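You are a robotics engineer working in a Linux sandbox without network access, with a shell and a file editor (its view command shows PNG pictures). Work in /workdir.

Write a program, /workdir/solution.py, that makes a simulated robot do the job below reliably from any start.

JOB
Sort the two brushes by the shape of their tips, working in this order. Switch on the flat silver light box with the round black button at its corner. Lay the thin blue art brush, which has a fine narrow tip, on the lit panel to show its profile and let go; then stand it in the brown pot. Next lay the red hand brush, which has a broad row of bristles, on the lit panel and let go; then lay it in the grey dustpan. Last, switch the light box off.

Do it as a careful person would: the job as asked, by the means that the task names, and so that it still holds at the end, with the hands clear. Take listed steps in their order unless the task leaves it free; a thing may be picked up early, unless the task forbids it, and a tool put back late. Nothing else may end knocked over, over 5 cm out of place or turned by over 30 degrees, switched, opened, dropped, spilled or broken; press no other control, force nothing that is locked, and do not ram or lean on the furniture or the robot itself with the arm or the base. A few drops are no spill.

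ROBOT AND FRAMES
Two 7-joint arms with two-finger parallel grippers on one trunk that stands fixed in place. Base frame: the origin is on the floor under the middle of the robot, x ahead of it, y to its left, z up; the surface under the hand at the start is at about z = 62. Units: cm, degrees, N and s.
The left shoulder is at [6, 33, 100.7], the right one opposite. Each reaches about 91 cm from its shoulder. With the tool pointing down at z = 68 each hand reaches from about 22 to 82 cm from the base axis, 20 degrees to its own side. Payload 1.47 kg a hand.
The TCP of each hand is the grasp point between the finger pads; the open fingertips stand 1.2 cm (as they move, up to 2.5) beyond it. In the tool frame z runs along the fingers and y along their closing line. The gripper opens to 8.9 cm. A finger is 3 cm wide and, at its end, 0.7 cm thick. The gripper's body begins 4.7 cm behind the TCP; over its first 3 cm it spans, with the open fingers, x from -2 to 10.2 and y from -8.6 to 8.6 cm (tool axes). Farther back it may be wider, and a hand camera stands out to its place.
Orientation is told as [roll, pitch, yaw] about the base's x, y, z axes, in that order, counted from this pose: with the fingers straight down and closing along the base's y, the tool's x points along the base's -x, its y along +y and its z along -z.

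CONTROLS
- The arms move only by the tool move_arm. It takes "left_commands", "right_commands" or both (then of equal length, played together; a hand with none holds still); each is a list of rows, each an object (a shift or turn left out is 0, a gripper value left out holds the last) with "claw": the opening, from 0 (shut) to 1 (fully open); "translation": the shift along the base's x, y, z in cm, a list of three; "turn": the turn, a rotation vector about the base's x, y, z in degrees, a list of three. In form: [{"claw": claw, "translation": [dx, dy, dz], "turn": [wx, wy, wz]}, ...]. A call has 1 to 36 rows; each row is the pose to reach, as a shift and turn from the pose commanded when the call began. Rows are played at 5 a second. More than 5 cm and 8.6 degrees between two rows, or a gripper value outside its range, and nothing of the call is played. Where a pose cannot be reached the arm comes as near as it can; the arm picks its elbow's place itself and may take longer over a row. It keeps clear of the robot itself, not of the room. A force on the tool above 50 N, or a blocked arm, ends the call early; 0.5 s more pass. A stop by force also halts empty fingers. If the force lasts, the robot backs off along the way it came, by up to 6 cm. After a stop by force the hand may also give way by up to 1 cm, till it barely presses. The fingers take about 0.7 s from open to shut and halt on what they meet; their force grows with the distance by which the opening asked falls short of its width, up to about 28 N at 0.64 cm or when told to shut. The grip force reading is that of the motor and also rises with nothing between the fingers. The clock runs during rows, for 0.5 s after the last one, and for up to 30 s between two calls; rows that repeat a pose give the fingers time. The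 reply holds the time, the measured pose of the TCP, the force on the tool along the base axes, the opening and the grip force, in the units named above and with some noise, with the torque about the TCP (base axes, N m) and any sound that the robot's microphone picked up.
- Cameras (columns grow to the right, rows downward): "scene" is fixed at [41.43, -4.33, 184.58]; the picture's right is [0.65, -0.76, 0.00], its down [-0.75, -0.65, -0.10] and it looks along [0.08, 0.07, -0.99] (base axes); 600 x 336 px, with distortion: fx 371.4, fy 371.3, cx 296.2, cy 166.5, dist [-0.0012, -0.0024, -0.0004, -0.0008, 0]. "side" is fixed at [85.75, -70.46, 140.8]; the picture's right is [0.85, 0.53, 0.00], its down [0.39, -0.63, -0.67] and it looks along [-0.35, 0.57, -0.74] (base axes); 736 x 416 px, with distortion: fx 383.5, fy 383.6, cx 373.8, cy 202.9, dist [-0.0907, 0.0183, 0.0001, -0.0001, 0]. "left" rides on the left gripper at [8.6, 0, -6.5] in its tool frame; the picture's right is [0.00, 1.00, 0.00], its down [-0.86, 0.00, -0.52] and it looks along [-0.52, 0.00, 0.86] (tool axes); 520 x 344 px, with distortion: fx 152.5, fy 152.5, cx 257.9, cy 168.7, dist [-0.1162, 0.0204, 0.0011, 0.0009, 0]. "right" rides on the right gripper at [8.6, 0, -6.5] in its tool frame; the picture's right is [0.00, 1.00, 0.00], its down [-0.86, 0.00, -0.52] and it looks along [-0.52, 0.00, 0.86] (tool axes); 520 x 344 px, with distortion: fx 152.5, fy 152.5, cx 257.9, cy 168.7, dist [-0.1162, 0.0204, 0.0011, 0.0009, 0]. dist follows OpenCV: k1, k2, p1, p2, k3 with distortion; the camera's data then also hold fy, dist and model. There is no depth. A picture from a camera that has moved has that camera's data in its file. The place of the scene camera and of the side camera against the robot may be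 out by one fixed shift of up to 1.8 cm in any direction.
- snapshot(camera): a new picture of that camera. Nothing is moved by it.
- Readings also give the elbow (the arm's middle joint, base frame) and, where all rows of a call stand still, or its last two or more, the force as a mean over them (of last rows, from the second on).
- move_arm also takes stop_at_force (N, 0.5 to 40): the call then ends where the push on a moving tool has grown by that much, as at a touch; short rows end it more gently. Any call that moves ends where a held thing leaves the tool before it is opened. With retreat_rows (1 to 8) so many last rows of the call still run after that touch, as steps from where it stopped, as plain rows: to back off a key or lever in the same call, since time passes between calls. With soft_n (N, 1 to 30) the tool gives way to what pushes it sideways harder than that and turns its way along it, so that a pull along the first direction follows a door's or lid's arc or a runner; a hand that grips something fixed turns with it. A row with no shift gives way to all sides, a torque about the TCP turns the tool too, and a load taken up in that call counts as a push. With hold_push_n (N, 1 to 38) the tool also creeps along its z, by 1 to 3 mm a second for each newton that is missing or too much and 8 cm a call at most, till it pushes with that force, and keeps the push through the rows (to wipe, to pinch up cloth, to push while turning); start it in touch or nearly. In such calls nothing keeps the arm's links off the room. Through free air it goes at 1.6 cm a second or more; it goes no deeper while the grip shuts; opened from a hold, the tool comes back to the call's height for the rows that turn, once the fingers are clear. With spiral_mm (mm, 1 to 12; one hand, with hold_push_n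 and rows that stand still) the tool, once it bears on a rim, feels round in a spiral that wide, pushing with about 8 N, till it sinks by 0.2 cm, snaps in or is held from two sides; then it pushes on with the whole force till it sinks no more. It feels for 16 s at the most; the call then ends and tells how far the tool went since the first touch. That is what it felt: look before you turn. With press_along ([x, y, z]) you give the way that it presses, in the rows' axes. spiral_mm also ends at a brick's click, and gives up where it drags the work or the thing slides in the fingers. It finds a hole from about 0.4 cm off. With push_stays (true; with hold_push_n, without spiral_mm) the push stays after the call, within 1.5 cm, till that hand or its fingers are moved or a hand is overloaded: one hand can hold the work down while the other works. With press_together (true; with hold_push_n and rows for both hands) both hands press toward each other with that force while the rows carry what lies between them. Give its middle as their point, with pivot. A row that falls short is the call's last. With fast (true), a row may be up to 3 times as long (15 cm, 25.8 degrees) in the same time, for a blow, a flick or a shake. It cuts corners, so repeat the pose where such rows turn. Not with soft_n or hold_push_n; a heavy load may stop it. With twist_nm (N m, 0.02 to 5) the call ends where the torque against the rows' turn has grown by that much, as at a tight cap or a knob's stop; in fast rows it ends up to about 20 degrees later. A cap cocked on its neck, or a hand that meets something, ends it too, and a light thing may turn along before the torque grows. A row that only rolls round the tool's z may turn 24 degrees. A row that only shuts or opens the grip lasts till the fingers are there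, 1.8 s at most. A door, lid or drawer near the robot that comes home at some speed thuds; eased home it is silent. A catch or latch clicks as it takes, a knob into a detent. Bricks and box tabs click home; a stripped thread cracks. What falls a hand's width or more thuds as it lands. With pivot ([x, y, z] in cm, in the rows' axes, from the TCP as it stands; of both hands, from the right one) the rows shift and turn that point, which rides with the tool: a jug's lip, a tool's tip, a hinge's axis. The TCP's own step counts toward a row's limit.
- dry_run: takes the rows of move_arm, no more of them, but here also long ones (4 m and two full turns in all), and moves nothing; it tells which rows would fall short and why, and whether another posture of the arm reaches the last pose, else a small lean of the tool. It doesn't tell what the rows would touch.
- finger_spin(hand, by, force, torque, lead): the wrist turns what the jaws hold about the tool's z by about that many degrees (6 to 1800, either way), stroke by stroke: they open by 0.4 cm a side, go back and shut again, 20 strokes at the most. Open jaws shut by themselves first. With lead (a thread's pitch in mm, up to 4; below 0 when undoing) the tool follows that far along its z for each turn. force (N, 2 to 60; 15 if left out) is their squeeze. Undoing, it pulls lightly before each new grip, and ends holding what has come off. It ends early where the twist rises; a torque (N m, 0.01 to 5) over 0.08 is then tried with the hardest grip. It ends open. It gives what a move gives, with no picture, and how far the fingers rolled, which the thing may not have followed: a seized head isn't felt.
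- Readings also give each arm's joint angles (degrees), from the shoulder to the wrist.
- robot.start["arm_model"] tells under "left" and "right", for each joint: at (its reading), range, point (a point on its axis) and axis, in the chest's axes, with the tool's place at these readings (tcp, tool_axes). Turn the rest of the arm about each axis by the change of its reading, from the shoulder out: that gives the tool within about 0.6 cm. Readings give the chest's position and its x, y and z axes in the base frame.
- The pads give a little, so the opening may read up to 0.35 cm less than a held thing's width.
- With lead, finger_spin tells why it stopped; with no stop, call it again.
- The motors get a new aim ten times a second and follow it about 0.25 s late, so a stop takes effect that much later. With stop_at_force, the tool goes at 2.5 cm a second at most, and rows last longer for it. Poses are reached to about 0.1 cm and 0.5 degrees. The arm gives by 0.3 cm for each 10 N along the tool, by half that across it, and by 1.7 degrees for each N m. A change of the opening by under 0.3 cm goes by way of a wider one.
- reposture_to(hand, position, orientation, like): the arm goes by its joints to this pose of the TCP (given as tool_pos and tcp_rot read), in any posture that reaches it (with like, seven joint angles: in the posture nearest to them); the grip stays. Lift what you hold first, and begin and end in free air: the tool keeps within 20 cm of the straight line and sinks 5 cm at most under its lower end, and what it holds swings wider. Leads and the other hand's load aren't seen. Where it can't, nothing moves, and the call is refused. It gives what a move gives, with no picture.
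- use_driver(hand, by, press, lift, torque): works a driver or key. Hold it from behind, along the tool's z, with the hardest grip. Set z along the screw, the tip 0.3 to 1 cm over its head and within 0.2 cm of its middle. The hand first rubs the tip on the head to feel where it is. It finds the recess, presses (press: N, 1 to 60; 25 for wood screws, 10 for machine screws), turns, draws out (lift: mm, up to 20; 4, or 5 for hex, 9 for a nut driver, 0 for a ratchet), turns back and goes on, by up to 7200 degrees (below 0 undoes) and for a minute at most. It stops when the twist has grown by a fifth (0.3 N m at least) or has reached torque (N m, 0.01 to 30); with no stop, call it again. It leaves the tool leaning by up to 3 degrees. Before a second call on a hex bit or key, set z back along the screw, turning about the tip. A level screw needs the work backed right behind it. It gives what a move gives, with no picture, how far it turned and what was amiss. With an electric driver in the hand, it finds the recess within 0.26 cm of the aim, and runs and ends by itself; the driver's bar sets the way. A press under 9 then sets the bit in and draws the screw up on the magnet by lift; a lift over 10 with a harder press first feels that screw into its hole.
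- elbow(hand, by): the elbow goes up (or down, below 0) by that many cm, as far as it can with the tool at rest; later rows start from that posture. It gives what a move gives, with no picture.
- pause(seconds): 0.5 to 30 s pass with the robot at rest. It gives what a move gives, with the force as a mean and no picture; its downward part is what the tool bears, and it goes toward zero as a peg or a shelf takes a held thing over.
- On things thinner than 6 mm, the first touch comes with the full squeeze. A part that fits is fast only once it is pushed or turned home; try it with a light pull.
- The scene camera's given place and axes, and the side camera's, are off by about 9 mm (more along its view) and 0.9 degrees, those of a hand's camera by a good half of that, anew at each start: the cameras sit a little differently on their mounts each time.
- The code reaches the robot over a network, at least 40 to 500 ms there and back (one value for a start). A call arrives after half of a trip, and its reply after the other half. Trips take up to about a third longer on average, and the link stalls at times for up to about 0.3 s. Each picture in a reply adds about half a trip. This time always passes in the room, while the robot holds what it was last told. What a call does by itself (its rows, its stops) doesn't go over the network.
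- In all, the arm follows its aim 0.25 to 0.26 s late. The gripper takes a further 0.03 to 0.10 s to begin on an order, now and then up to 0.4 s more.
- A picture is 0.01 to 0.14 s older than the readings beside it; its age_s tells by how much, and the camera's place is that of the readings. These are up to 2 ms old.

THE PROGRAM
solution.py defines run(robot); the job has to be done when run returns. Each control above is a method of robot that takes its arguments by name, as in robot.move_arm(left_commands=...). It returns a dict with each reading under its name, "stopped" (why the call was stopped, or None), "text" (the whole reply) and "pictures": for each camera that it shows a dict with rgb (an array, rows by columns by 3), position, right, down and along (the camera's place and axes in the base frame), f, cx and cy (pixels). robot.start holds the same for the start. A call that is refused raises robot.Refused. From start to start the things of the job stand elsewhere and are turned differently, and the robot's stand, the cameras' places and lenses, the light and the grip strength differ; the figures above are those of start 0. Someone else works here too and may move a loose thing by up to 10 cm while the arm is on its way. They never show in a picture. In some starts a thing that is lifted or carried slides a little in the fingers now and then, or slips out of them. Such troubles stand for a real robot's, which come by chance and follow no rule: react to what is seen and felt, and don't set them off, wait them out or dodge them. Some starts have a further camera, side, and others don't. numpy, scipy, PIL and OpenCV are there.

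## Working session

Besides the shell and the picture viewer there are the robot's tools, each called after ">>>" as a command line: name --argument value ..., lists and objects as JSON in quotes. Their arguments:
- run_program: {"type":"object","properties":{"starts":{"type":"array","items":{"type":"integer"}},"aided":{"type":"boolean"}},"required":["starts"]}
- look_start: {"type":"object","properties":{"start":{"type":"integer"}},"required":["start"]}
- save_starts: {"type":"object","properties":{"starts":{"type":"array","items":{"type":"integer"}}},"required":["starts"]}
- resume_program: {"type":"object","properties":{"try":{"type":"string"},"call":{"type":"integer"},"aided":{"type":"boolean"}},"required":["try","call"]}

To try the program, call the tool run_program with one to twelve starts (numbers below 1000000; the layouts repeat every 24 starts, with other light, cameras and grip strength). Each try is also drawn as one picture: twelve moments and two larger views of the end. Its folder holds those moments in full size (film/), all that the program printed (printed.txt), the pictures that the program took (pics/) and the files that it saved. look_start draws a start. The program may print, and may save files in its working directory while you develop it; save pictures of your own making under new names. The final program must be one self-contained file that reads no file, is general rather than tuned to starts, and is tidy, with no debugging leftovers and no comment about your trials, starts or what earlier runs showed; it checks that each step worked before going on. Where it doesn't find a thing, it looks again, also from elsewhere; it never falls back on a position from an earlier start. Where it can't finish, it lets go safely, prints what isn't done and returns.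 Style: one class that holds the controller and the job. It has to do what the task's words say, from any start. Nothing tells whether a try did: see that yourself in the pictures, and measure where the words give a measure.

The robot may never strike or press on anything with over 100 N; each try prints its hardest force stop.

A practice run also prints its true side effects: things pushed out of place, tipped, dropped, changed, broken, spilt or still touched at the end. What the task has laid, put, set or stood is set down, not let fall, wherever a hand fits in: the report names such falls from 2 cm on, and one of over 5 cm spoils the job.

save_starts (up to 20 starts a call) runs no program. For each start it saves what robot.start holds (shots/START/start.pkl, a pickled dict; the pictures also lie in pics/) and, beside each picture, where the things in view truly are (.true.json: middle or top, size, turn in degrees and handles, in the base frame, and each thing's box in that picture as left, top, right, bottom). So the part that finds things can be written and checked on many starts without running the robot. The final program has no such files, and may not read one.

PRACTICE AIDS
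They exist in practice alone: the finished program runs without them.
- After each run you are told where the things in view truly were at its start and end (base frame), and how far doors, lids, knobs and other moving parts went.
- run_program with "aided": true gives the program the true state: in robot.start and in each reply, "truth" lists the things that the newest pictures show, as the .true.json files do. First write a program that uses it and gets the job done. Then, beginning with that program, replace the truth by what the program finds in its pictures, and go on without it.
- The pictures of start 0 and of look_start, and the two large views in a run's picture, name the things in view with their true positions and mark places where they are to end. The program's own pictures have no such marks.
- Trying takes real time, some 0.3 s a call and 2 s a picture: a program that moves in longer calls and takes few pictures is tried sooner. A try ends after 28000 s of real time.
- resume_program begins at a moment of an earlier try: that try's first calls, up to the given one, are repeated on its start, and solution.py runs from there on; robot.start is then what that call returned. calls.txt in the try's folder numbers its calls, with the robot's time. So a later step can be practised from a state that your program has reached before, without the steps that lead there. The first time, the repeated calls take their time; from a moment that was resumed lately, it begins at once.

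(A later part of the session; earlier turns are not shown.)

View /workdir/v/a186.jpg

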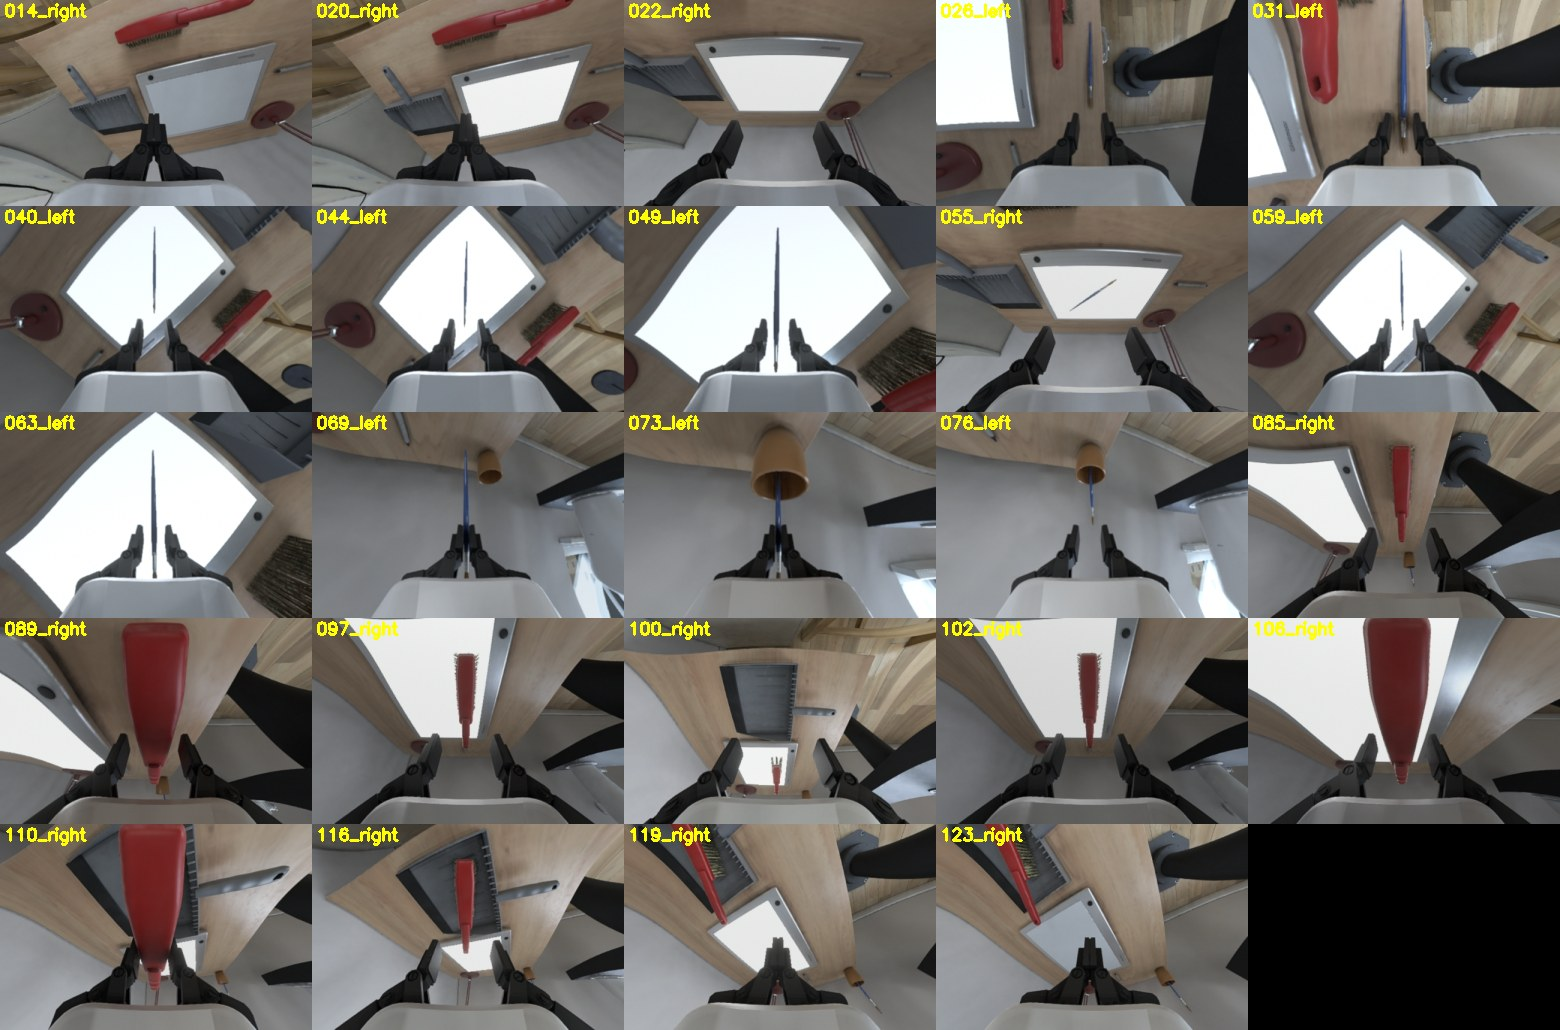

